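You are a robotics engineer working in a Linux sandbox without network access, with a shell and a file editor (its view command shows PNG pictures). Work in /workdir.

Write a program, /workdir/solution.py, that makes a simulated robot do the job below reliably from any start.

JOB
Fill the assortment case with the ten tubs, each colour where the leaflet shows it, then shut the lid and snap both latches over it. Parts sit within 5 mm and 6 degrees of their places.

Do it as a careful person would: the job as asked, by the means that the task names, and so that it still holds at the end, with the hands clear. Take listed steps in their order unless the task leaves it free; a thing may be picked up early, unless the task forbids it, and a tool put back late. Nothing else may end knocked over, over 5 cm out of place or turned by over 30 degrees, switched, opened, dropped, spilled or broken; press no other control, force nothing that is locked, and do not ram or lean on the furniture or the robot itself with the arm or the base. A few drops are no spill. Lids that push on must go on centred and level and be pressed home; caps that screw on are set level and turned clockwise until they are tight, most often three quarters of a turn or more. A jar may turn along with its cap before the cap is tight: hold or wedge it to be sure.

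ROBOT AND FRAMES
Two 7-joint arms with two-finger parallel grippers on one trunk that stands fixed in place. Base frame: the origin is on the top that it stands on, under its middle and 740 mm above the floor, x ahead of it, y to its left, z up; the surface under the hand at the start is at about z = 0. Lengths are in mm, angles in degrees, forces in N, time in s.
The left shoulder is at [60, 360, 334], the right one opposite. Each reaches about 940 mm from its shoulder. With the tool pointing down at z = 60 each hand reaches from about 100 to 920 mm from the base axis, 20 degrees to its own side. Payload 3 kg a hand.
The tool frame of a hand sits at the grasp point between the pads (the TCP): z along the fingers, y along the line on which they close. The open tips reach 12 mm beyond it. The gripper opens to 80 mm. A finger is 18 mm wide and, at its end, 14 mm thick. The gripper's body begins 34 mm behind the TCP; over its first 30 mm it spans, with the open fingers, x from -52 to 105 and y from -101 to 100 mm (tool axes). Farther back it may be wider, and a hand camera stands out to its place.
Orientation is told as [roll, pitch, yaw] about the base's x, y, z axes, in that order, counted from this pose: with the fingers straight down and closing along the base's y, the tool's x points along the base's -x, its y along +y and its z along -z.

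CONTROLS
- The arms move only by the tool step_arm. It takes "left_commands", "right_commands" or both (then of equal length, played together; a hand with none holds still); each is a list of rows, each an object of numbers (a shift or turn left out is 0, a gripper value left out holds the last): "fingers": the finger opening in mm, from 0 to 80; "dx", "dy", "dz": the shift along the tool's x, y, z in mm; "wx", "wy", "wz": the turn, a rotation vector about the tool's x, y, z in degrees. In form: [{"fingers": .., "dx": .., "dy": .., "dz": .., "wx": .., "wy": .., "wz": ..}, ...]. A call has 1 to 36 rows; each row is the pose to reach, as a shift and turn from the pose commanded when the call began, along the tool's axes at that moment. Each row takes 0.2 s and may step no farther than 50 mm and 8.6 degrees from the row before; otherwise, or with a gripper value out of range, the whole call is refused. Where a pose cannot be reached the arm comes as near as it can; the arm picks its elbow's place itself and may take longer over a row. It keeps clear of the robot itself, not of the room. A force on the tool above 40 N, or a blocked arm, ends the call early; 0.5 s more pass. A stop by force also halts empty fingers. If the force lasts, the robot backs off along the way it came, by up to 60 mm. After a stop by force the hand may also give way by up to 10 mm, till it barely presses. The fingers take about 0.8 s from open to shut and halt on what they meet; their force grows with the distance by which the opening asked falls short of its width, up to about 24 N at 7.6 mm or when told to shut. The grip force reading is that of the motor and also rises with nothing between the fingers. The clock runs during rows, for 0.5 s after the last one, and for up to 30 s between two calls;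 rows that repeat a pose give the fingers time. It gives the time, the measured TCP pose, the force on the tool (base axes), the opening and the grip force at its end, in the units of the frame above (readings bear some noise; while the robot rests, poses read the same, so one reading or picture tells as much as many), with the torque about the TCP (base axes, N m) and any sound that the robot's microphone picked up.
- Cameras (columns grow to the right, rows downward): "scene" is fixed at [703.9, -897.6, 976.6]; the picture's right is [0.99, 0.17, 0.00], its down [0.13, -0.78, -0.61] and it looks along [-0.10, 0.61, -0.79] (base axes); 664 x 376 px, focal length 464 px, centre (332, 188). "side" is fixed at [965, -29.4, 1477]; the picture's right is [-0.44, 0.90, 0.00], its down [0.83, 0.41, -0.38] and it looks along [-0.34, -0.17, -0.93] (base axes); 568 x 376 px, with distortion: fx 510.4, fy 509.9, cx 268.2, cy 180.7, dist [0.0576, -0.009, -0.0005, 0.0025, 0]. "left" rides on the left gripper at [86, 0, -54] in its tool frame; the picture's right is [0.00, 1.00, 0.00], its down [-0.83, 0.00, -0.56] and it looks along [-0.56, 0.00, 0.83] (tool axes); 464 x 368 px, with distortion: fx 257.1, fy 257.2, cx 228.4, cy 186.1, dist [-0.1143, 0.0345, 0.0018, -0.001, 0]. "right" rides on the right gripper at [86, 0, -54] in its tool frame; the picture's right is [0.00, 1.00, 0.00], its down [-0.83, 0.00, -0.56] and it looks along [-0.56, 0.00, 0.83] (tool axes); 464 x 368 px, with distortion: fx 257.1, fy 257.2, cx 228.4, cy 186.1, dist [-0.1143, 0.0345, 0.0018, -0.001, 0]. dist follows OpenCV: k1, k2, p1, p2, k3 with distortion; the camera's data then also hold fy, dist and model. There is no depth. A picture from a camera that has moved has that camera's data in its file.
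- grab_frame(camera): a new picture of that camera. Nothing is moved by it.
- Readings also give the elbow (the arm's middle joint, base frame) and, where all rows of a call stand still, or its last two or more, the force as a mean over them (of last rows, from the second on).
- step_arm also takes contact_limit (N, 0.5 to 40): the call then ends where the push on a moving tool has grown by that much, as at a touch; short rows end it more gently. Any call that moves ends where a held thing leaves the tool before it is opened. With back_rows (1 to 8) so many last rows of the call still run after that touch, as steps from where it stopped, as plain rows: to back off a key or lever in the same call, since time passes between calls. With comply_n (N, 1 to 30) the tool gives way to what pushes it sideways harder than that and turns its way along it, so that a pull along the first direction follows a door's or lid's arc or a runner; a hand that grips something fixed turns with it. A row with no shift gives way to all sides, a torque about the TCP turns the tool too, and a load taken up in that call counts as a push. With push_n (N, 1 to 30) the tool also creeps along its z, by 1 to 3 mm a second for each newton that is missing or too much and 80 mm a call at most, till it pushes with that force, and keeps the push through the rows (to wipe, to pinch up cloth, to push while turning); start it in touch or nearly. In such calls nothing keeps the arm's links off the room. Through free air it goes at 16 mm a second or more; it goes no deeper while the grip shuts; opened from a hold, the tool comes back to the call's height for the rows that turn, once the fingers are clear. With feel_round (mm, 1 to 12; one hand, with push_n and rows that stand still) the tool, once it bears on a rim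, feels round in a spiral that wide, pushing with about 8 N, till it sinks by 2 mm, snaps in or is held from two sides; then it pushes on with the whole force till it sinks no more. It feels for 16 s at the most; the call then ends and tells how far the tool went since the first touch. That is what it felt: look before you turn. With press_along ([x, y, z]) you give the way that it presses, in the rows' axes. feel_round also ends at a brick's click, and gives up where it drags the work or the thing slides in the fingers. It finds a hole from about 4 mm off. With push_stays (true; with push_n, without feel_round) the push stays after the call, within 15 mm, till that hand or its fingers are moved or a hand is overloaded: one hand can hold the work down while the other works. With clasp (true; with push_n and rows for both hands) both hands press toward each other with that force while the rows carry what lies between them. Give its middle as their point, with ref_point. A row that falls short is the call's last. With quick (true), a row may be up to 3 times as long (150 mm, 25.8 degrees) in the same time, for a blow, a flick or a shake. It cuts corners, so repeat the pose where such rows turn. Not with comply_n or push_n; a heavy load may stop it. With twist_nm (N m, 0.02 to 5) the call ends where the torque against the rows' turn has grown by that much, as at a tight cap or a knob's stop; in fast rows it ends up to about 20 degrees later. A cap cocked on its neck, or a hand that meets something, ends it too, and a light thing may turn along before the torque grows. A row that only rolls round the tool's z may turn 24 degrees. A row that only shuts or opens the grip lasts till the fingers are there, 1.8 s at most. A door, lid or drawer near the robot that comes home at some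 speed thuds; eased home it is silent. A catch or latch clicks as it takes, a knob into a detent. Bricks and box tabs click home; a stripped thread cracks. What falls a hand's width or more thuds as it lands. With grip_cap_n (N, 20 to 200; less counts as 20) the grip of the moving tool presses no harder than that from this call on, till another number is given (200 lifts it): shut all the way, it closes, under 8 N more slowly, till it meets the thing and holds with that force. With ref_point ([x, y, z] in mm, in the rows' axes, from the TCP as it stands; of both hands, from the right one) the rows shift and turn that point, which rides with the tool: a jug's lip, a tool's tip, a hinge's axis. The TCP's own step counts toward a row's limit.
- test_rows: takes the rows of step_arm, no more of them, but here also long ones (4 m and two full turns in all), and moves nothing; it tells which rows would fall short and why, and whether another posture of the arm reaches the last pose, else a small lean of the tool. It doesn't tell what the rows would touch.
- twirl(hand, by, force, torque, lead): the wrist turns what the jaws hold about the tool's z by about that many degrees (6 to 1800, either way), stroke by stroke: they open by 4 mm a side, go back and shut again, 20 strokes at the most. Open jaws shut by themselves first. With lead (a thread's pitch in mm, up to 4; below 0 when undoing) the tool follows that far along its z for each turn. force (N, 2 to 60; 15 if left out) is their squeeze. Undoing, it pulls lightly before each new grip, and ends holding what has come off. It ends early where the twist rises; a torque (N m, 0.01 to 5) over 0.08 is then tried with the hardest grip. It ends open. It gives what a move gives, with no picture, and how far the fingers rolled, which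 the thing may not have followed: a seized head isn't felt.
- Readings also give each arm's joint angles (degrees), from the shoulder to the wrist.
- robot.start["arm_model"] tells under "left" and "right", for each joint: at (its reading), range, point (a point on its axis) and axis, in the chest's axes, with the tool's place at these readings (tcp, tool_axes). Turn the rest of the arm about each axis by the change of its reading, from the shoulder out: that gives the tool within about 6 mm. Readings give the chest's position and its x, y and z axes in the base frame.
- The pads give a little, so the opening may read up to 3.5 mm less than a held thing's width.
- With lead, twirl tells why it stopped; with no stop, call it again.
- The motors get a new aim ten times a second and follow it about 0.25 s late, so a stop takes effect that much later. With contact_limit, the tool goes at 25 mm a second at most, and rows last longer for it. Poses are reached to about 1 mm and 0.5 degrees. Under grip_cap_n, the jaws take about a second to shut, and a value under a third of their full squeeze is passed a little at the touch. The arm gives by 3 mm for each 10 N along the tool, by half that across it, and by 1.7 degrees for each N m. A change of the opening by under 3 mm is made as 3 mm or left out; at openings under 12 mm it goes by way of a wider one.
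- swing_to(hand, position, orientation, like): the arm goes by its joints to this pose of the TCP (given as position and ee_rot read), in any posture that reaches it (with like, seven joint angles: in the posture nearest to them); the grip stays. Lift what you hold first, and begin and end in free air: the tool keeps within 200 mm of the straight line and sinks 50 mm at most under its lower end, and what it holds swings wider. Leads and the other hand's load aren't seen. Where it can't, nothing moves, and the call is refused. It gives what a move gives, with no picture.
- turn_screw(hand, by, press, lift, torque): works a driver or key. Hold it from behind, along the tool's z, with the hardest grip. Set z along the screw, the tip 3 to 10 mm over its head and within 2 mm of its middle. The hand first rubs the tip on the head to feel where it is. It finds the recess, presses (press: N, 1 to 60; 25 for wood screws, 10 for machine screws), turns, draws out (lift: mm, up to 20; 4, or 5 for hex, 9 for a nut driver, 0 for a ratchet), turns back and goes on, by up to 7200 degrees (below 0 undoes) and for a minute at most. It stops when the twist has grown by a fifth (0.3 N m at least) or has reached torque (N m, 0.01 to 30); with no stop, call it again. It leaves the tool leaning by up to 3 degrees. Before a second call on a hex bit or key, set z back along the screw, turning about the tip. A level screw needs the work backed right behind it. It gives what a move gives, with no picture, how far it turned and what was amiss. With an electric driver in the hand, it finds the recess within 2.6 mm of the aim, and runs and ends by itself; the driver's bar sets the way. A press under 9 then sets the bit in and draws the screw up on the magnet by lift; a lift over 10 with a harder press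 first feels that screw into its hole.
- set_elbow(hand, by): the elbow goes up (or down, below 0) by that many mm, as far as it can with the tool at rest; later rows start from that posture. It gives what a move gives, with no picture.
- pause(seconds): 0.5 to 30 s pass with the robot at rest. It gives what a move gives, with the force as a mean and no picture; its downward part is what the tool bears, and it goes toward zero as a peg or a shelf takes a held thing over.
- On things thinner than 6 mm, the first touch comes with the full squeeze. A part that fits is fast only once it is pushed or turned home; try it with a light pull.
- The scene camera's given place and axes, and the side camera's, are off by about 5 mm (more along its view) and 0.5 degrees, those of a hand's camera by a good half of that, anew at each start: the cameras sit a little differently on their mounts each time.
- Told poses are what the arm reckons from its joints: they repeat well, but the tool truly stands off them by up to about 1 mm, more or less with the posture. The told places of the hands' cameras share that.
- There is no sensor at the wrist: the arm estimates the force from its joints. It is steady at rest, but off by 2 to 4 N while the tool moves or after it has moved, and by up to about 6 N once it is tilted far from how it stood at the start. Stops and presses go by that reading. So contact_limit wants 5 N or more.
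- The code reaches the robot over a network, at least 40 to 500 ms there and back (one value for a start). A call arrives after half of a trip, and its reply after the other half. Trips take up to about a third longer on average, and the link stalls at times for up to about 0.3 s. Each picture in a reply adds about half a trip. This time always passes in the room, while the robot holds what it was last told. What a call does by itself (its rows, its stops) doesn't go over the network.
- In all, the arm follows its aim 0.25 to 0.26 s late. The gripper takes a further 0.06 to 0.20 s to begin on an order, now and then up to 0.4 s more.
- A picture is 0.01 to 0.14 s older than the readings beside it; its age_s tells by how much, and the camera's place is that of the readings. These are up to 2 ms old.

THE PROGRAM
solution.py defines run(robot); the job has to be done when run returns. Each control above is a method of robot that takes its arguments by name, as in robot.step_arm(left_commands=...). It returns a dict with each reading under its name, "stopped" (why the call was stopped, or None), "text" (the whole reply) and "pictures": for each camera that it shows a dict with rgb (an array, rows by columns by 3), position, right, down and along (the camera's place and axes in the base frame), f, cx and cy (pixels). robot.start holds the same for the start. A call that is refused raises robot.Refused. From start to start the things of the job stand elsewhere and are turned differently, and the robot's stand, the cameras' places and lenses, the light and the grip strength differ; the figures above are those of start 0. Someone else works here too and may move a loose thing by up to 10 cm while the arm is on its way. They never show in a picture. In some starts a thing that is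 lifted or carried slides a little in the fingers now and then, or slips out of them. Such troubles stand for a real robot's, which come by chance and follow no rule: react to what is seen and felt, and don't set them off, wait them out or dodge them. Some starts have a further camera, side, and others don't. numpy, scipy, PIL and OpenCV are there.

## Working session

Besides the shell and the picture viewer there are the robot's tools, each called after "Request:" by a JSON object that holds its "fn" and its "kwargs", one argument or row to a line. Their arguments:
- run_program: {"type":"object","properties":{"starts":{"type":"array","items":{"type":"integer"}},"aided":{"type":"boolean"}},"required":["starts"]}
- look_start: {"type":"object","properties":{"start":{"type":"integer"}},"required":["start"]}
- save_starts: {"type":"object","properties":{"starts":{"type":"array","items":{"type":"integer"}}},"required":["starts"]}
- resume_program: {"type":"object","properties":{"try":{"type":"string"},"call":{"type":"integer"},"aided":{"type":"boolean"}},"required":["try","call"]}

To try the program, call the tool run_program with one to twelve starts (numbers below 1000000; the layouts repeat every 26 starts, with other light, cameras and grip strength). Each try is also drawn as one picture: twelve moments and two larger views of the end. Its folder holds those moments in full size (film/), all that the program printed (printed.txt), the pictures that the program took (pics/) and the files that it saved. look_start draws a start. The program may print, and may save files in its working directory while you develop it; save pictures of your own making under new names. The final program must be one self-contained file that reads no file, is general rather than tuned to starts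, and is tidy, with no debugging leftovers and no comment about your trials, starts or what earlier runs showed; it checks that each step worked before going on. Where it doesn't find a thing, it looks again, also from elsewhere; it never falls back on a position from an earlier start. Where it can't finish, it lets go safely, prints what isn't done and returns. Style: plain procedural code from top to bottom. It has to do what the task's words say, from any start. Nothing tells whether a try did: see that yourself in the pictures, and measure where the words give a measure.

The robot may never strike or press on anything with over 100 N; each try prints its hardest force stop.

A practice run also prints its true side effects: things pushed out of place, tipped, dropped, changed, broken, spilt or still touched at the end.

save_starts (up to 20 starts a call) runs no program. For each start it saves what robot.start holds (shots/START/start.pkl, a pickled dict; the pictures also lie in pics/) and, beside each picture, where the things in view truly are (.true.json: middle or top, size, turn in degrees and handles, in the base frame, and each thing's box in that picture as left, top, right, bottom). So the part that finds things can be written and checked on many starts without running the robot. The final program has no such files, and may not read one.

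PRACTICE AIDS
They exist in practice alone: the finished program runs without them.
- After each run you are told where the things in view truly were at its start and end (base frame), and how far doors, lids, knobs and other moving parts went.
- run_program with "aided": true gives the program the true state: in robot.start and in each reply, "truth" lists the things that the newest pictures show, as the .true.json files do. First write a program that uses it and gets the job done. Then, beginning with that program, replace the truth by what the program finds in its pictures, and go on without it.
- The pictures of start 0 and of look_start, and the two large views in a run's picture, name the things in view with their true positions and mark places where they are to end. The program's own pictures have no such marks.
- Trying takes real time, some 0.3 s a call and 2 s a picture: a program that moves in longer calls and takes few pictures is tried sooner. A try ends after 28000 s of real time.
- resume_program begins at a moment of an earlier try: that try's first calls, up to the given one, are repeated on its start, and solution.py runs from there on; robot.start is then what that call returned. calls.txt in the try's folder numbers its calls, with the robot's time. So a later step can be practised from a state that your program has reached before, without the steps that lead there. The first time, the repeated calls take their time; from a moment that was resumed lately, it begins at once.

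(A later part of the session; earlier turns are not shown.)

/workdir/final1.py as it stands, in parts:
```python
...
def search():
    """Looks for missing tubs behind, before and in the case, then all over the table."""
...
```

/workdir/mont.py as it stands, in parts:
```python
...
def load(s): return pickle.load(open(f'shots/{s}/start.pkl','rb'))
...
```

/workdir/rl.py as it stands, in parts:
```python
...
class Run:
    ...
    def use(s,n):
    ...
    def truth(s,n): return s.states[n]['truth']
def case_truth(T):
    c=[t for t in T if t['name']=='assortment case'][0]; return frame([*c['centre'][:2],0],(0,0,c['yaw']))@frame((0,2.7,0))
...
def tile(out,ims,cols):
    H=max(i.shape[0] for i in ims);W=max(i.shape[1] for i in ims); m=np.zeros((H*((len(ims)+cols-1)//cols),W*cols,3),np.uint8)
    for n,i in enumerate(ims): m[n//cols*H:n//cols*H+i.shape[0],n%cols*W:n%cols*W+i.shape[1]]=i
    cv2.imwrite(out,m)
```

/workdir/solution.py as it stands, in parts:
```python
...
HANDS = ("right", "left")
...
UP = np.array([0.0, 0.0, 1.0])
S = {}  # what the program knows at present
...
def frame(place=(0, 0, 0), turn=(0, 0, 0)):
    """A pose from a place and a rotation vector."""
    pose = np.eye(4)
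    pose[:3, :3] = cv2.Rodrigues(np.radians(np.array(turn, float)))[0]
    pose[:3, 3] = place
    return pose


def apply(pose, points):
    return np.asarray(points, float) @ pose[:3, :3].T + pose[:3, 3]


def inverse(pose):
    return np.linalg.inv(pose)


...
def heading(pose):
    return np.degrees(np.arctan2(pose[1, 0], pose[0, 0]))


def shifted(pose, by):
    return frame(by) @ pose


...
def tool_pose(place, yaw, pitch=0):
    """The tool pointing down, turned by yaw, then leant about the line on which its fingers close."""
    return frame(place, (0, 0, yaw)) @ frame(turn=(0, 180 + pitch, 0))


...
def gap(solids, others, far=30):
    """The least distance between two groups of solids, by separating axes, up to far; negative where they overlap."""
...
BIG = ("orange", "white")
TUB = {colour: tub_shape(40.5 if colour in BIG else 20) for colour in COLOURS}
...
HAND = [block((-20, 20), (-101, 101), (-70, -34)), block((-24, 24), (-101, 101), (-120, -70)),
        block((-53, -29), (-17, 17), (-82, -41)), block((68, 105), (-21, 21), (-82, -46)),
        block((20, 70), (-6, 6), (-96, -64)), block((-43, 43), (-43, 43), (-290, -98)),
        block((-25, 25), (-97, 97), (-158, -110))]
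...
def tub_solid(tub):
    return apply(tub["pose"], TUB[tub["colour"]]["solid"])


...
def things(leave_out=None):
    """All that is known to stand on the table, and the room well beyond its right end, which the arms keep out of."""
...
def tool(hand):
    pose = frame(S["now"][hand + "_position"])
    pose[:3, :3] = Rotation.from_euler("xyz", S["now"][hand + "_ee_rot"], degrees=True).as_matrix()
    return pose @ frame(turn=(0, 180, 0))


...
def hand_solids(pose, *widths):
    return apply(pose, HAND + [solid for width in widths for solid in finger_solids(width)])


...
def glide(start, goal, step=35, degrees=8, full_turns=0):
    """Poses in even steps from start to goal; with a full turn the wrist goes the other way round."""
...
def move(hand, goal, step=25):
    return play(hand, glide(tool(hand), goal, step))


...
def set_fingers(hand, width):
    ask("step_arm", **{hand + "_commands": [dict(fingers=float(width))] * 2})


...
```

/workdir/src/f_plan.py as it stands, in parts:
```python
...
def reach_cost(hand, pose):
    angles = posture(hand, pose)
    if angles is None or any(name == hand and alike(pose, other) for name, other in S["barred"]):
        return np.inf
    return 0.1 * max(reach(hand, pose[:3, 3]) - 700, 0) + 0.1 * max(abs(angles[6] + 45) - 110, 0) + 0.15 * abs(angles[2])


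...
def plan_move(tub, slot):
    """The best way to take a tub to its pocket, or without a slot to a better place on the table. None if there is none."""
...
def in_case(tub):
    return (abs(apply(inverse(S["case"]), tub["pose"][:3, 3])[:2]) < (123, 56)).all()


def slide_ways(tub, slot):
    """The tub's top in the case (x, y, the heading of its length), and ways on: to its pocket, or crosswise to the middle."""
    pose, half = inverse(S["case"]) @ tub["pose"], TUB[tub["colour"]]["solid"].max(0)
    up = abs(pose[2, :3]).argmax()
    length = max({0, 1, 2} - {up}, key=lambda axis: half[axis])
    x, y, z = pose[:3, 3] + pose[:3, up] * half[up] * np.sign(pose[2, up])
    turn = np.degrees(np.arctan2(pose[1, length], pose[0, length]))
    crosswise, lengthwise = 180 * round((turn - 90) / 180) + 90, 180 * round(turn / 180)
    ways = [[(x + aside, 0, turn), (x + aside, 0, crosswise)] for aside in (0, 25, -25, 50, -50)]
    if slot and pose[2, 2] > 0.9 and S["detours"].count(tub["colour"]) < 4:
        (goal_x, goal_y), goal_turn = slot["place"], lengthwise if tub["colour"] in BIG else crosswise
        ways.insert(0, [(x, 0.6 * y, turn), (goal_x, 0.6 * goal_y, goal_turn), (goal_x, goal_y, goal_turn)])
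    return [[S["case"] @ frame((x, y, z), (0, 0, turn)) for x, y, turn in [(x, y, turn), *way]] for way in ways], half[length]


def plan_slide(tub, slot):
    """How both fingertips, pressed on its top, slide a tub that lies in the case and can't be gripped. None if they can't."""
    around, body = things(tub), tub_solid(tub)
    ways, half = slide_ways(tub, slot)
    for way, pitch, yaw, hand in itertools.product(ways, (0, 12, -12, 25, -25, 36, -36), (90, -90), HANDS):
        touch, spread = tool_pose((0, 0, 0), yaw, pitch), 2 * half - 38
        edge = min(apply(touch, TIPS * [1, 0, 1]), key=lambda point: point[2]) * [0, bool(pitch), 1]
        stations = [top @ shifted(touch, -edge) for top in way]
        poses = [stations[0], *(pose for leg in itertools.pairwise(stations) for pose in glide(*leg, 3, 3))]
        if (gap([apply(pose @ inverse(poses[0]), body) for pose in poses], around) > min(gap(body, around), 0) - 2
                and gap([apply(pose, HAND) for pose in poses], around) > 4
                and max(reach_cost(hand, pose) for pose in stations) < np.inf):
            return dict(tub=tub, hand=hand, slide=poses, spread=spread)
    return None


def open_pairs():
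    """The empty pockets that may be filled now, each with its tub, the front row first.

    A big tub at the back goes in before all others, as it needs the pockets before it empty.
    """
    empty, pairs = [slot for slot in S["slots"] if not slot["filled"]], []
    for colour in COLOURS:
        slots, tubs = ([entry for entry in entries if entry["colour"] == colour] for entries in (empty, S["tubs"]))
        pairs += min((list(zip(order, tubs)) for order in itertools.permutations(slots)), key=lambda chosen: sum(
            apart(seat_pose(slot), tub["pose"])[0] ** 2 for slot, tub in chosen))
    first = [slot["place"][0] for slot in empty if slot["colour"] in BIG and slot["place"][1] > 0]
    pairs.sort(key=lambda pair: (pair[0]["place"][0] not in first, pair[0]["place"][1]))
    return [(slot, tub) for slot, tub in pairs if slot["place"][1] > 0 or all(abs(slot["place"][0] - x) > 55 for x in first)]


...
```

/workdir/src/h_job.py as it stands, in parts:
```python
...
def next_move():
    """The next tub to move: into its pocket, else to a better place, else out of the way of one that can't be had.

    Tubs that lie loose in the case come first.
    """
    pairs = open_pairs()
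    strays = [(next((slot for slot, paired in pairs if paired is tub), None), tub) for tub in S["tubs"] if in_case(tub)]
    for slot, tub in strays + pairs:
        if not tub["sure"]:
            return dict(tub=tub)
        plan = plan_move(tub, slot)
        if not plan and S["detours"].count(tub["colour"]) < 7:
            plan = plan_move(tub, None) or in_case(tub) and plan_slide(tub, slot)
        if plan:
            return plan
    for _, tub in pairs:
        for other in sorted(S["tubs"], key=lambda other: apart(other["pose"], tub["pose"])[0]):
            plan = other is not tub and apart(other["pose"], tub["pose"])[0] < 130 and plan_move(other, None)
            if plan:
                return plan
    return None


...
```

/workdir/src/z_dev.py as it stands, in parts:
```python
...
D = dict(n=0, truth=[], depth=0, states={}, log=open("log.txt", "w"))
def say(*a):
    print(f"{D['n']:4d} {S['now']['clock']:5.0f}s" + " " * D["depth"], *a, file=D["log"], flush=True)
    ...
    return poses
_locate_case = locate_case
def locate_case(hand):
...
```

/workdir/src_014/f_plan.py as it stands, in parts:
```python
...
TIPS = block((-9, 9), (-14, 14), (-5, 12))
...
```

```bash
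cd /workdir; cat runs/044_start68/log.txt
```

```text
   2   205s  locate_case = True q0.90 case [ 458.8 -213.9] 167.5 err[-0.4  0.1] -0.5
  11   217s  seat_error = 4.3 white q1.00 top[-0.  -0.1  2.6] true[0.5 1.3 2. ] z30 tilt5
  14   220s    STOP stopped in row 9 (right hand): force changed by as much as 
  14   222s   feel = left 5.5 F[-2.1  1.2  6.5]
  14   222s   wipe from [ 82.  -24.7  65.6] to [ 82.5 -30.6  65.6] rows 18
  15   227s   wipe = at [ 81.4 -30.4  64. ] F[-3.1  2.6  5.8] tips50.4
  16   229s  press_home = True
  20   232s  locate_case = True q0.92 case [ 459.3 -213.8] 167.5 err[-0.9 -0. ] 0.5
  20   232s  seat_error = 1.6 white q0.98 top[-1.4 -0.6  0.3] true[-0.5 -0.8 -0. ] z28 tilt0
  20   232s check_seat = True
```

```bash
cd /workdir; python3 - <<'E'
p='src/f_plan.py'; s=open(p).read()
a=s.index('def slide_ways'); b=s.index('def open_pairs')
s=s[:a]+'''def plan_slide(tub, slot):
    """How both fingertips, pressed on its top, slide a tub that stands in the case into its pocket. None if they can't."""
    top, around, body = inverse(S["case"]) @ tub["pose"] @ frame(22 * UP), things(tub), tub_solid(tub)
    (x, y, z), turn, (goal_x, goal_y) = top[:3, 3], heading(top), slot["place"]
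    square, spread = 180 * round(turn / 180), 2 * TUB[tub["colour"]]["solid"][:, 0].max() - 38
    way = (x, y, turn), (x, 0.6 * y, turn), (goal_x, 0.6 * goal_y, square), (goal_x, goal_y, square)
    for pitch, yaw, hand in itertools.product((0, 12, -12, 25, -25, 36, -36), (90, -90), HANDS) if top[2, 2] > 0.9 else ():
        touch = tool_pose((0, 0, 0), yaw, pitch)
        edge = min(apply(touch, TIPS * [1, 0, 1]), key=lambda point: point[2]) * [0, bool(pitch), 1]
        stations = [S["case"] @ frame((x, y, z), (0, 0, turn)) @ shifted(touch, -edge) for x, y, turn in way]
        poses = [stations[0], *(pose for leg in itertools.pairwise(stations) for pose in glide(*leg, 3, 3))]
        if (gap([apply(pose @ inverse(poses[0]), body) for pose in poses], around) > min(gap(body, around), 0) - 2
                and gap([apply(pose, HAND) for pose in poses], around) > 4
                and max(reach_cost(hand, pose) for pose in stations) < np.inf):
            return dict(tub=tub, hand=hand, slide=poses, spread=spread)
    return None


'''+s[b:]
open(p,'w').write(s)
p='src/h_job.py'; s=open(p).read()
s=s.replace("plan_move(tub, None) or in_case(tub) and plan_slide(tub, slot)","plan_move(tub, None) or slot and in_case(tub) and plan_slide(tub, slot)")
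open(p,'w').write(s)
p='src/z_dev.py'; s=open(p).read()
s=s.replace('''_locate_case = locate_case''','''DROP = 0
_case_has_moved = case_has_moved
def case_has_moved(pic):
    D.setdefault("rng", np.random.default_rng(int(abs(S["case"][0, 3]) * 100)))
    colour, hand, rng = S["held"]["colour"], S["hand"], D["rng"]
    if DROP and D.get("drops", 0) < 3 and rng.random() < (0.5 if colour in BIG else 0.25):
        D["drops"] = D.get("drops", 0) + 1
        by = np.array([rng.uniform(-20, 20), rng.uniform(-35, 0), 3]); turn = rng.uniform(-15, 15)
        goal = shifted(tool(hand), S["case"][:3, :3] @ by); goal[:3, :3] = frame(turn=(0, 0, turn))[:3, :3] @ goal[:3, :3]
        say("DROP", colour, by, round(turn))
        if gap(hand_solids(goal, 70), things()) > 2: move(hand, goal)
        set_fingers(hand, S["held"]["width"] + 8); move(hand, shifted(tool(hand), 40 * UP)); set_fingers(hand, 0)
        return True
    return _case_has_moved(pic)
_locate_case = locate_case''')
open(p,'w').write(s)
E
cat src/*.py > solution.py; echo "DROP = 1" >> solution.py; python3 -c "import ast;ast.parse(open('solution.py').read())"; sed -n 1,200p src/e_find.py | grep -n "^def \|\"\"\"" | head -60
```

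```text
14:def grid_over(area, step, height):
19:def area_round(pose, radius):
23:def mean_over_views(pics, images, points, doubt=0.0):
24:    """The mean of the images at these points, over the pictures that show them."""
33:def showing(pics, place, most=4):
34:    """The nearest pictures that show a place."""
40:def flat_seeds(places, yaws):
46:def find_case(pics, area):
47:    """The open case's pose, or None. The yellow latches tell its front from its back."""
65:def case_thing(pose, pics):
66:    """The case as refine takes it, in pictures without what hides its edges."""
73:def match_tub(colour, pics, images, place):
74:    """Tries a tub upright, on each side and upside down near a place. Gives the best fit's quality and pose."""
90:def colour_images(colour, pics, leave_out=None):
91:    """Where the pictures show a colour that nothing known accounts for."""
101:def find_tub(colour, pics, area):
102:    """The pose of the best-fitting tub of that colour in an area that isn't known yet, or None."""
125:def missing_colours():
126:    """A colour for each empty pocket for which no tub is known."""
134:def find_missing(pics, area, close=False):
141:def unhidden(pic, place, solids):
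142:    """The picture without those of these solids that stand between the camera and a place."""
148:def find_near(pic, colour, expected, moves, about, spread):
149:    """A tub's pose where it is expected or after one of some moves in the axes of about, and how clearly it shows."""
164:def find_held(pic, colour, grip):
165:    """The pose of the held tub, which may have slid or turned between the pads, and how clearly it shows."""
170:def find_again(pic, tub):
171:    """The pose of a known tub, which may have been shoved a little, or None if the picture doesn't show it there."""
176:def find_leaflet(pics):
177:    """The leaflet's pose and its plan: each tub's colour and place in the case. None if it can't be read."""
189:def read_plan(pic, leaflet):
190:    """Reads the twelve cells of the leaflet's view from above. None unless they make two cells of each colour."""
```

Request:
{"fn": "run_program", "kwargs": {
  "starts": [87,88,89,90,91,92],
  "aided": true
}}

```text
start 87: the program ran to its end; ended at 1222 s after 686 calls; force stops 0; side effects: none; picture: runs/045_start87/film.png
truly, at the start (base frame, mm): assortment case middle [450.0, -218.0, 26.0], turned -68.0 degrees; red tub middle [430.0, -409.0, 34.0], turned -52.0 degrees; yellow tub middle [537.0, -555.0, 34.0], turned 125.0 degrees; yellow tub middle [484.0, 134.0, 34.0], turned 1.0 degrees; green tub middle [541.0, -421.0, 34.0], turned 86.0 degrees; white tub middle [418.0, 95.0, 34.0], turned 91.0 degrees; orange tub middle [422.0, -545.0, 34.0], turned 90.0 degrees; blue tub middle [440.0, -651.0, 22.0], turned 6.0 degrees; green tub middle [528.0, -24.0, 34.0], turned -59.0 degrees; blue tub middle [419.0, -22.0, 34.0], turned 91.0 degrees; red tub middle [513.0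, 63.0, 34.0], turned 89.0 degrees; case lid middle [528.0, -186.0, 113.0], turned to 108.0 degrees (shut 0.0, open 108.0); right tub board middle [467.0, 51.0, 6.0], turned 91.0 degrees; left case latch middle [352.0, -176.0, 35.0], turned to 65.0 degrees (shut 0.0, open 65.0); assortment leaflet middle [196.0, 0.0, 133.0], turned 92.0 degrees; left tub board middle [470.0, -500.0, 6.0], turned 90.0 degrees
truly, at the end (base frame, mm): assortment case middle [449.0, -218.0, 26.0], turned -68.0 degrees; red tub middle [516.0, -302.0, 34.0], turned -65.0 degrees; yellow tub middle [418.0, -209.0, 28.0], turned 112.0 degrees; yellow tub middle [403.0, -171.0, 28.0], turned -67.0 degrees; green tub middle [433.0, -246.0, 28.0], turned 113.0 degrees; white tub middle [458.0, -302.0, 28.0], turned 112.0 degrees; orange tub middle [447.0, -132.0, 28.0], turned 113.0 degrees; blue tub middle [459.0, 230.0, 22.0], turned 11.0 degrees; green tub middle [484.0, -225.0, 28.0], turned 112.0 degrees; blue tub middle [471.0, -187.0, 28.0], turned 112.0 degrees; red tub middle [387.0, -131.0, 28.0], turned 112.0 degrees; blue cloth middle [464.0, 482.0, 20.0], its own corners [[459.0, 362.0, 1.0], [421.0, 474.0, 3.0], [542.0, 540.0, 1.0], [520.0, 415.0, 1.0]], 29% lying open; left tub board middle [470.0, -500.0, 6.0], turned 90.0 degrees
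truly, parts that move: case lid turns from 0 (shut) to 108 (open) degrees: 108 at the start, 108 to 108 on the way, 108 at the end; left case latch turns from 0 (shut) to 65 (open) degrees: 65 at the start, 65 to 65 on the way, 65 at the end; right case latch turns from 0 (shut) to 65 (open) degrees: 65 at the start, 65 to 65 on the way, 65 at the end
Not done: tubs not seated (red, blue); the lid and the latches are open.

start 88: the program ran to its end; ended at 1922 s after 863 calls; force stops 0; side effects: none; picture: runs/045_start88/film.png
truly, at the start (base frame, mm): assortment case middle [504.0, -149.0, 26.0], turned 95.0 degrees; red tub middle [462.0, -396.0, 34.0], turned -90.0 degrees; yellow tub middle [568.0, -450.0, 34.0], turned 90.0 degrees; yellow tub middle [540.0, 196.0, 34.0], turned 97.0 degrees; green tub middle [541.0, -351.0, 34.0], turned 42.0 degrees; white tub middle [439.0, 120.0, 34.0], turned -164.0 degrees; orange tub middle [457.0, -497.0, 34.0], turned 81.0 degrees; blue tub middle [551.0, -529.0, 34.0], turned -177.0 degrees; green tub middle [598.0, 47.0, 34.0], turned 39.0 degrees; blue tub middle [463.0, 41.0, 34.0], turned 97.0 degrees; red tub middle [549.0, 124.0, 34.0], turned 97.0 degrees; case lid middle [420.0, -156.0, 113.0], turned to 108.0 degrees (shut 0.0, open 108.0); right case latch middle [572.0, -68.0, 35.0], turned to 65.0 degrees (shut 0.0, open 65.0); left case latch middle [585.0, -217.0, 35.0], turned to 65.0 degrees (shut 0.0, open 65.0); right tub board middle [502.0, 118.0, 6.0], turned 97.0 degrees; left tub board middle [520.0, -450.0, 6.0], turned 90.0 degrees
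truly, at the end (base frame, mm): assortment case middle [504.0, -148.0, 26.0], turned 95.0 degrees; red tub middle [538.0, -249.0, 28.0], turned -85.0 degrees; yellow tub middle [534.0, -209.0, 28.0], turned 95.0 degrees; yellow tub middle [531.0, -168.0, 28.0], turned 95.0 degrees; green tub middle [471.0, -131.0, 28.0], turned 94.0 degrees; white tub middle [518.0, -66.0, 35.0], turned -89.0 degrees; orange tub middle [480.0, -233.0, 28.0], turned 96.0 degrees; blue tub middle [475.0, -173.0, 28.0], turned -83.0 degrees; green tub middle [527.0, -126.0, 28.0], turned 94.0 degrees; blue tub middle [467.0, -91.0, 28.0], turned 93.0 degrees; red tub middle [463.0, -49.0, 28.0], turned 93.0 degrees; blue cloth middle [514.0, 532.0, 20.0], its own corners [[509.0, 412.0, 1.0], [471.0, 524.0, 3.0], [592.0, 590.0, 1.0], [570.0, 465.0, 1.0]], 29% lying open; left tub board middle [520.0, -450.0, 6.0], turned 90.0 degrees
truly, parts that move: case lid turns from 0 (shut) to 108 (open) degrees: 108 at the start, 108 to 108 on the way, 108 at the end; right case latch turns from 0 (shut) to 65 (open) degrees: 65 at the start, 65 to 65 on the way, 65 at the end; left case latch turns from 0 (shut) to 65 (open) degrees: 65 at the start, 65 to 65 on the way, 65 at the end
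Not done: tubs not seated (white); the lid and the latches are open.

start 89: the program ran to its end; ended at 2599 s after 1092 calls; force stops 0; side effects: none; picture: runs/045_start89/film.png
truly, at the start (base frame, mm): assortment case middle [480.0, -182.0, 26.0], turned 84.0 degrees; red tub middle [501.0, -370.0, 34.0], turned 157.0 degrees; yellow tub middle [564.0, -468.0, 34.0], turned 88.0 degrees; yellow tub middle [568.0, 172.0, 34.0], turned 90.0 degrees; green tub middle [648.0, -398.0, 19.0], turned 169.0 degrees; white tub middle [431.0, 124.0, 34.0], turned -142.0 degrees; orange tub middle [467.0, -510.0, 34.0], turned 88.0 degrees; blue tub middle [559.0, -563.0, 34.0], turned 73.0 degrees; green tub middle [431.0, 252.0, 19.0], turned 106.0 degrees; blue tub middle [520.0, 2.0, 34.0], turned 20.0 degrees; red tub middle [555.0, 108.0, 34.0], turned -167.0 degrees; right case latch middle [562.0, -114.0, 35.0], turned to 65.0 degrees (shut 0.0, open 65.0); right tub board middle [520.0, 100.0, 6.0], turned 90.0 degrees; left tub board middle [516.0, -467.0, 6.0], turned 88.0 degrees; case lid middle [397.0, -173.0, 113.0], turned to 108.0 degrees (shut 0.0, open 108.0); left case latch middle [548.0, -263.0, 35.0], turned to 65.0 degrees (shut 0.0, open 65.0)
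truly, at the end (base frame, mm): assortment case middle [480.0, -183.0, 26.0], turned 84.0 degrees; red tub middle [494.0, -288.0, 28.0], turned 84.0 degrees; yellow tub middle [499.0, -248.0, 28.0], turned 83.0 degrees; yellow tub middle [504.0, -205.0, 28.0], turned 84.0 degrees; green tub middle [670.0, 11.0, 22.0], turned 150.0 degrees; white tub middle [488.0, -137.0, 36.0], turned -73.0 degrees; orange tub middle [440.0, -262.0, 28.0], turned 84.0 degrees; blue tub middle [448.0, -201.0, 28.0], turned 84.0 degrees; green tub middle [431.0, 252.0, 19.0], turned 106.0 degrees; blue tub middle [520.0, 41.0, 34.0], turned 10.0 degrees; red tub middle [489.0, 131.0, 34.0], turned -163.0 degrees; blue cloth middle [514.0, 532.0, 20.0], its own corners [[509.0, 412.0, 1.0], [471.0, 524.0, 3.0], [592.0, 590.0, 1.0], [570.0, 465.0, 1.0]], 29% lying open; left tub board middle [516.0, -467.0, 6.0], turned 88.0 degrees
truly, parts that move: right case latch turns from 0 (shut) to 65 (open) degrees: 65 at the start, 65 to 65 on the way, 65 at the end; case lid turns from 0 (shut) to 108 (open) degrees: 108 at the start, 108 to 108 on the way, 108 at the end; left case latch turns from 0 (shut) to 65 (open) degrees: 65 at the start, 65 to 65 on the way, 65 at the end
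Not done: tubs not seated (white, red, blue, green, green); the lid and the latches are open.

start 90: the program ran to its end; ended at 2628 s after 1128 calls; force stops 0; side effects: none; picture: runs/045_start90/film.png
truly, at the start (base frame, mm): assortment case middle [490.0, -174.0, 26.0], turned 90.0 degrees; red tub middle [611.0, -313.0, 22.0], turned -167.0 degrees; yellow tub middle [578.0, -517.0, 34.0], turned 75.0 degrees; yellow tub middle [532.0, 181.0, 34.0], turned -132.0 degrees; green tub middle [477.0, -330.0, 28.0], turned 90.0 degrees; white tub middle [440.0, 138.0, 34.0], turned -37.0 degrees; orange tub middle [510.0, -609.0, 22.0], turned -11.0 degrees; blue tub middle [452.0, -462.0, 34.0], turned -23.0 degrees; green tub middle [580.0, 14.0, 34.0], turned -138.0 degrees; blue tub middle [493.0, 16.0, 34.0], turned 18.0 degrees; red tub middle [557.0, 88.0, 34.0], turned 96.0 degrees; case lid middle [406.0, -174.0, 113.0], turned to 108.0 degrees (shut 0.0, open 108.0); left tub board middle [520.0, -450.0, 6.0], turned 90.0 degrees; right case latch middle [565.0, -99.0, 35.0], turned to 65.0 degrees (shut 0.0, open 65.0); right tub board middle [510.0, 83.0, 6.0], turned 96.0 degrees; left case latch middle [565.0, -249.0, 35.0], turned to 65.0 degrees (shut 0.0, open 65.0)
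truly, at the end (base frame, mm): assortment case middle [490.0, -174.0, 26.0], turned 90.0 degrees; red tub middle [513.0, -278.0, 28.0], turned 90.0 degrees; yellow tub middle [521.0, 280.0, 22.0], turned 80.0 degrees; yellow tub middle [516.0, -227.0, 28.0], turned 117.0 degrees; green tub middle [670.0, -79.0, 22.0], turned 115.0 degrees; white tub middle [485.0, -98.0, 36.0], turned -85.0 degrees; orange tub middle [459.0, -258.0, 28.0], turned 90.0 degrees; blue tub middle [458.0, -195.0, 28.0], turned 91.0 degrees; green tub middle [671.0, 70.0, 22.0], turned -160.0 degrees; blue tub middle [550.0, 40.0, 34.0], turned 11.0 degrees; red tub middle [520.0, 130.0, 34.0], turned 109.0 degrees; blue cloth middle [514.0, 532.0, 20.0], its own corners [[509.0, 412.0, 1.0], [471.0, 524.0, 3.0], [592.0, 590.0, 1.0], [570.0, 465.0, 1.0]], 29% lying open; left tub board middle [520.0, -450.0, 6.0], turned 90.0 degrees
truly, parts that move: case lid turns from 0 (shut) to 108 (open) degrees: 108 at the start, 108 to 108 on the way, 108 at the end; right case latch turns from 0 (shut) to 65 (open) degrees: 65 at the start, 65 to 65 on the way, 65 at the end; left case latch turns from 0 (shut) to 65 (open) degrees: 65 at the start, 65 to 65 on the way, 65 at the end
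Not done: tubs not seated (white, red, yellow, yellow, blue, green, green); the lid and the latches are open.

start 91: the program ran to its end; ended at 1770 s after 897 calls; force stops 0; side effects: none; picture: runs/045_start91/film.png
truly, at the start (base frame, mm): assortment case middle [469.0, -180.0, 26.0], turned 100.0 degrees; red tub middle [433.0, -396.0, 34.0], turned -136.0 degrees; yellow tub middle [518.0, -450.0, 34.0], turned 90.0 degrees; yellow tub middle [519.0, 194.0, 34.0], turned 50.0 degrees; green tub middle [503.0, -364.0, 34.0], turned 4.0 degrees; white tub middle [381.0, 131.0, 34.0], turned -49.0 degrees; orange tub middle [460.0, -596.0, 22.0], turned -165.0 degrees; blue tub middle [432.0, -479.0, 34.0], turned -170.0 degrees; green tub middle [518.0, 28.0, 34.0], turned 90.0 degrees; blue tub middle [419.0, 3.0, 34.0], turned 173.0 degrees; red tub middle [518.0, 100.0, 34.0], turned 90.0 degrees; right case latch middle [529.0, -93.0, 35.0], turned to 65.0 degrees (shut 0.0, open 65.0); case lid middle [386.0, -195.0, 113.0], turned to 108.0 degrees (shut 0.0, open 108.0); left case latch middle [556.0, -240.0, 35.0], turned to 65.0 degrees (shut 0.0, open 65.0); right tub board middle [470.0, 100.0, 6.0], turned 90.0 degrees; left tub board middle [470.0, -450.0, 6.0], turned 90.0 degrees
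truly, at the end (base frame, mm): assortment case middle [468.0, -180.0, 26.0], turned 100.0 degrees; red tub middle [511.0, -277.0, 28.0], turned -80.0 degrees; yellow tub middle [502.0, -222.0, 28.0], turned 101.0 degrees; yellow tub middle [432.0, 259.0, 22.0], turned 59.0 degrees; green tub middle [433.0, -165.0, 28.0], turned 100.0 degrees; white tub middle [479.0, -94.0, 28.0], turned -80.0 degrees; orange tub middle [451.0, -267.0, 28.0], turned 100.0 degrees; blue tub middle [441.0, -206.0, 28.0], turned 99.0 degrees; green tub middle [491.0, -156.0, 28.0], turned 100.0 degrees; blue tub middle [428.0, -124.0, 28.0], turned 101.0 degrees; red tub middle [420.0, -83.0, 28.0], turned 100.0 degrees; blue cloth middle [464.0, 532.0, 20.0], its own corners [[459.0, 412.0, 1.0], [421.0, 524.0, 3.0], [542.0, 590.0, 1.0], [520.0, 465.0, 1.0]], 29% lying open; left tub board middle [470.0, -450.0, 6.0], turned 90.0 degrees
truly, parts that move: right case latch turns from 0 (shut) to 65 (open) degrees: 65 at the start, 65 to 65 on the way, 65 at the end; case lid turns from 0 (shut) to 108 (open) degrees: 108 at the start, 108 to 108 on the way, 108 at the end; left case latch turns from 0 (shut) to 65 (open) degrees: 65 at the start, 65 to 65 on the way, 65 at the end
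Not done: tubs not seated (yellow, yellow); the lid and the latches are open.

start 92: the program ran to its end; ended at 2158 s after 995 calls; force stops 2, the hardest at 40 N; side effects: none; picture: runs/045_start92/film.png
truly, at the start (base frame, mm): assortment case middle [433.0, -234.0, 26.0], turned 86.0 degrees; red tub middle [554.0, -353.0, 22.0], turned -71.0 degrees; yellow tub middle [502.0, -513.0, 34.0], turned 93.0 degrees; yellow tub middle [488.0, 171.0, 30.0], turned -173.0 degrees; green tub middle [485.0, -457.0, 34.0], turned -96.0 degrees; white tub middle [383.0, 86.0, 34.0], turned 49.0 degrees; orange tub middle [422.0, -545.0, 34.0], turned 90.0 degrees; blue tub middle [523.0, -643.0, 22.0], turned -156.0 degrees; green tub middle [518.0, -22.0, 34.0], turned 90.0 degrees; blue tub middle [423.0, -72.0, 27.0], turned -91.0 degrees; red tub middle [478.0, 49.0, 34.0], turned -126.0 degrees; case lid middle [349.0, -228.0, 113.0], turned to 108.0 degrees (shut 0.0, open 108.0); right case latch middle [513.0, -164.0, 35.0], turned to 65.0 degrees (shut 0.0, open 65.0); left tub board middle [470.0, -500.0, 6.0], turned 90.0 degrees; left case latch middle [503.0, -313.0, 35.0], turned to 65.0 degrees (shut 0.0, open 65.0); right tub board middle [470.0, 50.0, 6.0], turned 90.0 degrees
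truly, at the end (base frame, mm): assortment case middle [433.0, -234.0, 26.0], turned 86.0 degrees; red tub middle [451.0, -338.0, 28.0], turned -94.0 degrees; yellow tub middle [454.0, -298.0, 28.0], turned 87.0 degrees; yellow tub middle [457.0, -255.0, 28.0], turned -94.0 degrees; green tub middle [485.0, -457.0, 34.0], turned -96.0 degrees; white tub middle [445.0, -168.0, 36.0], turned 93.0 degrees; orange tub middle [396.0, -314.0, 28.0], turned 87.0 degrees; blue tub middle [401.0, -253.0, 28.0], turned -94.0 degrees; green tub middle [610.0, -29.0, 22.0], turned 76.0 degrees; blue tub middle [611.0, 120.0, 22.0], turned -69.0 degrees; red tub middle [460.0, 90.0, 34.0], turned -124.0 degrees; blue cloth middle [464.0, 482.0, 20.0], its own corners [[459.0, 362.0, 1.0], [421.0, 474.0, 3.0], [542.0, 540.0, 1.0], [520.0, 415.0, 1.0]], 29% lying open; left tub board middle [470.0, -500.0, 6.0], turned 90.0 degrees
truly, parts that move: case lid turns from 0 (shut) to 108 (open) degrees: 108 at the start, 108 to 108 on the way, 108 at the end; right case latch turns from 0 (shut) to 65 (open) degrees: 65 at the start, 65 to 65 on the way, 65 at the end; left case latch turns from 0 (shut) to 65 (open) degrees: 65 at the start, 65 to 65 on the way, 65 at the end
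Not done: tubs not seated (white, red, blue, green, green); the lid and the latches are open.
```

```bash
cd /workdir; for s in 87 88 89 90 91 92; do echo "== $s"; grep -n -A40 "DROP" runs/045_start$s/log.txt | grep -E "DROP|search_near =|slide|wipe =|press_home" | cut -d' ' -f2- | sed 's/  */ /g' | cut -c1-150 | head -14; done
```

```text
== 87
105 173s DROP orange [ 17.1 -30.7 3. ] 13
122 198s search_near = missing [] orange [ 411.7 -166.2 31.8] tilt1 err[-1.3 -0.2 -0.2] tilt0
122 198s move_tub orange [ 411.7 -166.2 31.8] tilt1 err[-1.3 -0.2 -0.2] tilt0 slide right to [-82. 31.1 68.4] (array([25., -0., 0.]), np.float64(90.0)
128 216s wipe = at [-82. 31.5 64.7] F[-1.4 -1. 4.8] tips50.0
138 227s search_near = missing [] orange [ 446.3 -131.8 27.4] tilt0 err[-0.7 0.2 -0.6] tilt0
293 444s DROP red [ -6. -16.9 3. ] 0
307 458s search_near = missing [] red [ 515.9 -298.7 39.6] tilt103 err[-0.1 3.3 5.6] tilt87
355 541s search_near = missing [] blue [ 439.7 -652.2 22.1] tilt1 err[-0.3 -0.2 0.1] tilt0
383 598s search_near = missing [] blue [458.6 229.7 21.3] tilt0 err[-0.4 -0.3 -0.7] tilt0
== 88
108 187s DROP white [-0.6 -6.3 3. ] -11
121 207s search_near = missing [] white [511.6 -68.5 37.2] tilt87 err[-0.4 0.5 1.2] tilt87
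== 89
 97 145s DROP white [ 17.4 -12.6 3. ] -9
110 163s search_near = missing [] white [ 507. -121.5 48.7] tilt75 err[-0. -1.5 -0.3] tilt75
134 204s search_near = missing [] white [ 654. -228. 21.7] tilt1 err[-0. -1. -0.3] tilt0
147 224s DROP white [-18. -8.2 3. ] 15
160 242s search_near = missing [] white [ 487.8 -137.6 36.5] tilt87 err[-0.2 -0.6 0.5] tilt87
241 370s search_near = missing [] green [ 648.4 -398.9 18.7] tilt87 err[ 0.4 -0.9 -0.3] tilt87
779 1744s DROP blue [ 0.8 -7.6 3. ] -9
793 1765s search_near = missing [] blue [ 451.9 -201.2 56.2] tilt43 err[-0.1 -1.2 0.2] tilt44
817 1809s search_near = missing [] blue [ 665.8 -528.5 21.6] tilt1 err[-0.2 -0.5 -0.4] tilt0
843 1883s search_near = missing [] blue [519.8 40.2 34.2] tilt1 err[-0.2 -0.8 0.2] tilt0
== 90
113 156s DROP white [-6.8 -3.5 3. ] 3
126 171s search_near = missing [] white [485.5 -99.1 37. ] tilt88 err[ 0.5 -1.1 1. ] tilt87
153 218s wipe = at [-100.1 -27.1 63.4] F[2.2 0.7 9.3] tips49.8
154 220s press_home = True
176 254s search_near = missing [] yellow [537.4 178. 34.2] tilt0 err[-0.6 -0. 0.2] tilt0
195 284s search_near = missing [] yellow [ 581.2 -514.3 34.3] tilt1 err[ 0.2 -0.3 0.3] tilt0
211 309s DROP yellow [ 15.3 -13.4 3. ] 13
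224 327s search_near = missing [] yellow [ 515.1 -227.8 27.6] tilt88 err[-0.9 -0.8 -0.4] tilt88
246 374s search_near = missing [] yellow [472.4 143.9 34.4] tilt1 err[-0.6 -0.1 0.4] tilt0
268 427s search_near = missing [] yellow [457.7 90. 34.6] tilt1 err[-0.3 -0. 0.6] tilt0
298 490s search_near = missing [] yellow [459.6 251.2 22.4] tilt1 err[-0.4 0.2 0.4] tilt0
== 91
124 192s DROP red [ 7.5 -10.4 3. ] -9
137 210s search_near = missing [] red [ 512. -264.1 57.5] tilt46 err[-0. -0.1 1.5] tilt45
161 253s search_near = missing [] red [ 587. -646.4 23. ] tilt0 err[0. 0.6 1. ] tilt0
205 313s DROP yellow [-14.1 -0.8 3. ] -7
218 329s search_near = missing [] yellow [ 501.4 -221.1 28.4] tilt78 err[-0.6 0.9 0.4] tilt78
246 388s search_near = missing [] yellow [431.4 259.4 22.5] tilt0 err[ 0.4 -0.6 0.5] tilt0
263 428s search_near = missing [] yellow [376.3 307.7 22.3] tilt0 err[ 0.3 -0.3 0.3] tilt0
286 474s search_near = missing [] yellow [430. 260.6 22.5] tilt0 err[1. 0.6 0.5] tilt0
307 527s search_near = missing [] yellow [434. 262.4 22.5] tilt0 err[1. 0.4 0.5] tilt0
561 1097s DROP blue [ 13.7 -31.1 3. ] -3
577 1122s search_near = missing ['blue'] blue [ 451.7 -472.3 34.3] tilt0 err[-0.3 -0.3 0.3] tilt0
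586 1137s search_near = missing ['blue'] blue [ 451.7 -472.3 34.3] tilt0 err[-0.3 -0.3 0.3] tilt0
595 1152s search_near = missing ['blue'] blue [ 451.7 -472.3 34.3] tilt0 err[-0.3 -0.3 0.3] tilt0
604 1166s search_near = missing ['blue'] blue [ 451.7 -472.3 34.3] tilt0 err[-0.3 -0.3 0.3] tilt0
== 92
131 225s DROP orange [ 0.6 -23.6 3. ] -5
144 242s search_near = missing [] orange [ 433.9 -314.3 32. ] tilt1 err[-0.1 -0.3 -0. ] tilt0
144 242s move_tub orange [ 433.9 -314.3 32. ] tilt1 err[-0.1 -0.3 -0. ] tilt0 slide right to [-82. 31.1 68.7] (array([25., -0., 0.]), np.float64(89.99
148 255s wipe = at [-81.6 31. 65.2] F[-0.2 -0.5 3.7] tips50.5
159 271s search_near = missing [] orange [ 419.6 -314.8 31.9] tilt9 err[-0.4 0.2 -0.1] tilt9
159 271s move_tub orange [ 419.6 -314.8 31.9] tilt9 err[-0.4 0.2 -0.1] tilt9 slide right to [-82. 31.1 68.3] (array([25., -0., 0.]), np.float64(89.999
163 281s wipe = at [-81.5 29.3 66.6] F[ 3. -1.8 9.8] tips51.9
174 298s search_near = missing [] orange [ 400. -313.8 30.2] tilt4 err[-1. 0.2 0.2] tilt5
190 322s wipe = at [-82.1 20.8 66.7] F[-0.4 -0.5 -1. ] tips53.0
191 324s press_home = False
199 335s wipe = at [-81.2 28.3 63.5] F[2.1 0.6 9. ] tips49.9
200 337s press_home = True
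221 364s DROP white [ -9.8 -26.9 3. ] -3
234 380s search_near = missing [] white [ 444.4 -167.9 36.7] tilt88 err[-0.6 0.1 0.7] tilt87
```

```bash
cd /workdir; cat rl.py; python3 - <<'E'
import sys; sys.path.insert(0,'/workdir')
import glob,cv2,numpy as np,re,pickle
ims=[]
for s in range(87,93):
    d=f'/workdir/runs/045_start{s}'
    n=[int(l[:4]) for l in open(d+'/log.txt') if 'locate_case = True' in l][-1]
    st=pickle.load(open(d+'/states.pkl','rb'))['states']
    rank=sorted(st).index(n)
    fs=sorted(glob.glob(d+'/pics/*.png'),key=lambda f:int(re.search(r'(\d+)_\w+.png',f).group(1)))
    print(s,n,rank,len(st),len(fs),fs[-1])
E
```

```text
import sys,time,glob,pickle,types,os,copy
for f in sorted(glob.glob('/workdir/src/[a-y]_*.py')): exec(compile(open(f).read(),f,'exec'))
np.set_printoptions(suppress=True,linewidth=200,precision=1)
class Run:
    def __init__(s,name):
        s.dir='/workdir/runs/'+name; d=pickle.load(open(s.dir+'/states.pkl','rb')); s.states=d['states']; s.end=d['end']; s.spots=d['spots']
        fs=sorted((f for f in glob.glob(s.dir+'/pics/*.png') if not os.path.basename(f).startswith('000')),key=lambda f:int(os.path.basename(f).split('_')[0]))
        s.files=dict(zip(s.states,fs))
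        if len(fs)!=len(s.states): print('pics',len(fs),'states',len(s.states))
    def use(s,n):
        S.clear(); S.update(copy.deepcopy(s.states[n]['S'])); S['spots']=s.spots; S.setdefault('table_end',None)
        if 'grey' not in S:
            if not hasattr(s,'grey'):
                S['grey']={}; keep=dict(S['wood'])
                for h in HANDS:
                    ks=[k for k in s.states if s.states[k]['hand']==h]
                    if ks: s.pic(ks[0])
                s.grey=S['grey']; s.wood=dict(S['wood'])
            S['grey']=dict(s.grey); S['wood']=dict(s.wood)
    def pic(s,n):
        st=s.states[n]; raw=dict(st['raw'],rgb=np.ascontiguousarray(cv2.imread(s.files[n])[...,::-1]))
        p=prepare(raw,st['hand'],st['width']); p['n']=n; p['rgb']=raw['rgb']; return p
    def truth(s,n): return s.states[n]['truth']
def case_truth(T):
    c=[t for t in T if t['name']=='assortment case'][0]; return frame([*c['centre'][:2],0],(0,0,c['yaw']))@frame((0,2.7,0))
def draw(pic,items,k=2,dim=True):
    im=(pic['rgb'][...,::-1]*((0.6+0.4*pic['clear'][...,None]) if dim else 1)).astype(np.uint8); im=cv2.resize(im,None,fx=k,fy=k,interpolation=cv2.INTER_CUBIC)
    for it in items:
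        sh,T=it[:2]; col=it[2] if len(it)>2 else (255,0,255)
        vis=facing(sh,T[None],pic,'')[0]; C=apply(T,sh['corners'])
        for a,b,l,r in sh['edges']:
            if vis[l] or vis[r]:
                uv=project(pic,C[a]+np.linspace(0,1,8)[:,None]*(C[b]-C[a])); cv2.polylines(im,[np.round((uv*k+(k-1)/2)*16).astype(np.int32)],False,col,1,cv2.LINE_AA,4)
    return im
def crop(im,pic,place,r,k):
    c=(project(pic,np.array(place))*k).astype(int); im=cv2.copyMakeBorder(im,r,r,r,r,cv2.BORDER_CONSTANT); c=np.clip(c,0,np.array(im.shape[1::-1])-2*r)
    return im[c[1]:c[1]+2*r,c[0]:c[0]+2*r]
def tile(out,ims,cols):
    H=max(i.shape[0] for i in ims);W=max(i.shape[1] for i in ims); m=np.zeros((H*((len(ims)+cols-1)//cols),W*cols,3),np.uint8)
    for n,i in enumerate(ims): m[n//cols*H:n//cols*H+i.shape[0],n%cols*W:n%cols*W+i.shape[1]]=i
    cv2.imwrite(out,m)
87 630 132 149 153 /workdir/runs/045_start87/pics/740_left.png
88 851 202 206 210 /workdir/runs/045_start88/pics/926_right.png
89 869 206 264 268 /workdir/runs/045_start89/pics/1160_left.png
90 884 212 274 278 /workdir/runs/045_start90/pics/1195_left.png
91 843 192 209 213 /workdir/runs/045_start91/pics/960_left.png
92 947 225 240 244 /workdir/runs/045_start92/pics/1058_left.png
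```

```bash
cd /workdir; python3 - <<'E'
from rl import *
ims=[]
for s,n in zip(range(87,93),(630,851,869,884,843,947)):
    R=Run(f'045_start{s}'); R.use(n); im=cv2.imread(R.files[n]); ims.append(im[20:300])
    C=case_truth(R.truth(n)) if any(t['name']=='assortment case' for t in R.truth(n)) else S['case']
    for t in R.truth(n):
        if 'tub' in t['name'] and 'board' not in t['name']:
            p=apply(inverse(C),t['centre'])
            if abs(p[0])<130 and abs(p[1])<60 and (t['tilt']>2 or abs(p[2]-28)>1 or abs(abs(p[1])-28)>3): print(s,t['name'],p,t['tilt'],{k:v for k,v in t.items() if k not in('name','centre','tilt','box')})
tile('v/drops.png',ims,3)
E
```

```text
87 red tub [103.  28.  34.] 87 {'size': [40.0, 55.0, 44.0], 'yaw': -65.0, 'foot_top_z': [4.0, 65.0]}
88 white tub [ 80.5 -23.8  35. ] 84 {'size': [81.0, 55.0, 44.0], 'yaw': -89.0, 'foot_top_z': [4.0, 67.0]}
89 white tub [46.6 -5.8 36. ] 87 {'size': [81.0, 55.0, 44.0], 'yaw': -73.0, 'foot_top_z': [8.0, 65.0]}
90 yellow tub [-53.  -28.7  28. ] 88 {'size': [40.0, 55.0, 44.0], 'yaw': 117.0, 'foot_top_z': [4.0, 51.0]}
90 white tub [76.   2.3 36. ] 87 {'size': [81.0, 55.0, 44.0], 'yaw': -85.0, 'foot_top_z': [8.0, 65.0]}
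91 yellow tub [-47.3 -28.9  28. ] 78 {'size': [40.0, 55.0, 44.0], 'yaw': 101.0, 'foot_top_z': [4.0, 53.0]}
92 white tub [ 66.7 -10.1  36. ] 87 {'size': [81.0, 55.0, 44.0], 'yaw': 93.0, 'foot_top_z': [8.0, 65.0]}
```

View /workdir/v/drops.png

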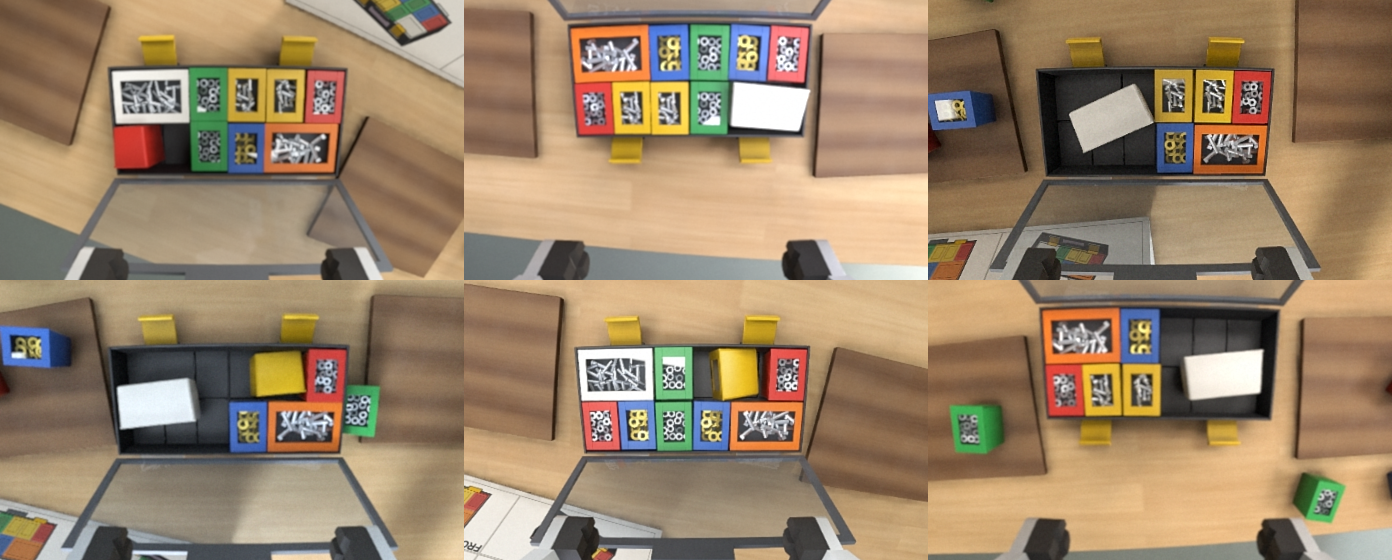

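```bash
cd /workdir; for f in runs/0{13,14,17,25,28,30,35}_*/log.txt; do n=$(grep -cE "check_hold = False|put_in = False|take = False" $f); m=$(grep -c "find_held = .*slid" $f); t=$(grep -ci "thud" $f); echo -n "$(basename $(dirname $f) | sed 's/_start/:/') $n/$m/$t; "; done; echo; grep -E "put_in = False" -A1 runs/0{17,25,28,30,35}_*/log.txt | sed 's/runs\///; s/\/log.txt//; s/  */ /g' | cut -c1-140 | grep -v "^--" | head -50
```

```text
013:0 1/0/0; 013:21 0/0/0; 013:9 46/0/7; 014:26 0/0/0; 014:28 14/0/2; 014:29 0/0/1; 014:30 1/0/0; 014:31 0/0/0; 014:32 3/0/1; 014:33 2/0/1; 014:34 0/0/0; 017:35 44/0/0; 017:36 3/4/1; 017:37 0/0/0; 017:38 1/5/0; 017:39 1/1/1; 017:40 0/0/1; 017:41 2/3/1; 017:42 0/1/0; 017:43 0/0/0; 017:44 6/2/2; 017:45 7/0/1; 017:46 1/0/0; 025:48 2/4/2; 025:49 2/4/0; 025:50 1/0/1; 025:51 0/1/0; 025:52 1/0/0; 025:53 0/1/0; 025:54 2/1/0; 025:55 4/4/1; 025:56 3/0/1; 025:57 1/1/0; 025:58 1/1/1; 025:60 2/3/1; 028:52 0/0/1; 028:59 20/2/1; 030:61 0/0/0; 030:62 1/0/1; 030:63 0/0/0; 030:64 0/0/0; 030:65 0/0/0; 030:66 2/0/0; 030:67 7/4/0; 030:68 1/3/0; 030:69 2/2/0; 030:70 1/0/0; 030:71 2/1/0; 030:72 2/0/1; 035:74 0/1/0; 035:75 0/1/0; 035:76 0/0/0; 035:77 0/1/0; 035:78 1/0/0; 035:79 0/0/0; 035:80 1/0/0; 035:81 1/1/0; 035:82 1/0/0; 035:83 4/1/1; 035:84 0/0/0; 035:86 12/2/0; 
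017_start36: 81 111s put_in = False
017_start36- 81 111s set_down 
017_start36: 120 171s put_in = False
017_start36- 120 171s search_near [ 502. -229.8 138.3]
017_start36: 249 344s put_in = False
017_start36- 249 344s search_near [596.2 -33.8 105.7]
017_start39: 312 467s put_in = False
017_start39- 312 467s search_near [536.9 18.3 149. ]
017_start44: 79 126s put_in = False
017_start44- 79 126s search_near [ 541.8 -203.8 202.1]
017_start45: 425 529s put_in = False
017_start45- 425 529s set_down 
025_start48: 71 110s put_in = False
025_start48- 71 110s set_down 
025_start48: 412 646s put_in = False
025_start48- 412 646s search_near [647.6 15.3 116. ]
025_start49: 62 93s put_in = False
025_start49- 62 93s set_down 
025_start54: 242 394s put_in = False
025_start54- 242 394s set_down 
025_start55: 310 557s put_in = False
025_start55- 310 557s set_down 
025_start56: 140 231s put_in = False
025_start56- 140 231s search_near [ 583.6 -495.2 137.5]
025_start60: 74 124s put_in = False
025_start60- 74 124s set_down 
025_start60: 105 186s put_in = False
025_start60- 105 186s set_down 
028_start59: 78 126s put_in = False
028_start59- 78 126s set_down 
028_start59: 388 622s put_in = False
028_start59- 388 622s set_down 
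030_start67: 68 103s put_in = False
030_start67- 68 103s set_down 
030_start67: 190 306s put_in = False
030_start67- 190 306s search_near [ 481.8 -293.7 110.3]
030_start67: 254 425s put_in = False
030_start67- 254 425s set_down 
030_start68: 369 564s put_in = False
030_start68- 369 564s set_down 
030_start69: 300 541s put_in = False
030_start69- 300 541s set_down 
030_start71: 227 366s put_in = False
030_start71- 227 366s set_down 
035_start83: 72 119s put_in = False
035_start83- 72 119s set_down 
035_start83: 183 303s put_in = False
035_start83- 183 303s search_near [511.3 74.5 127.5]
```

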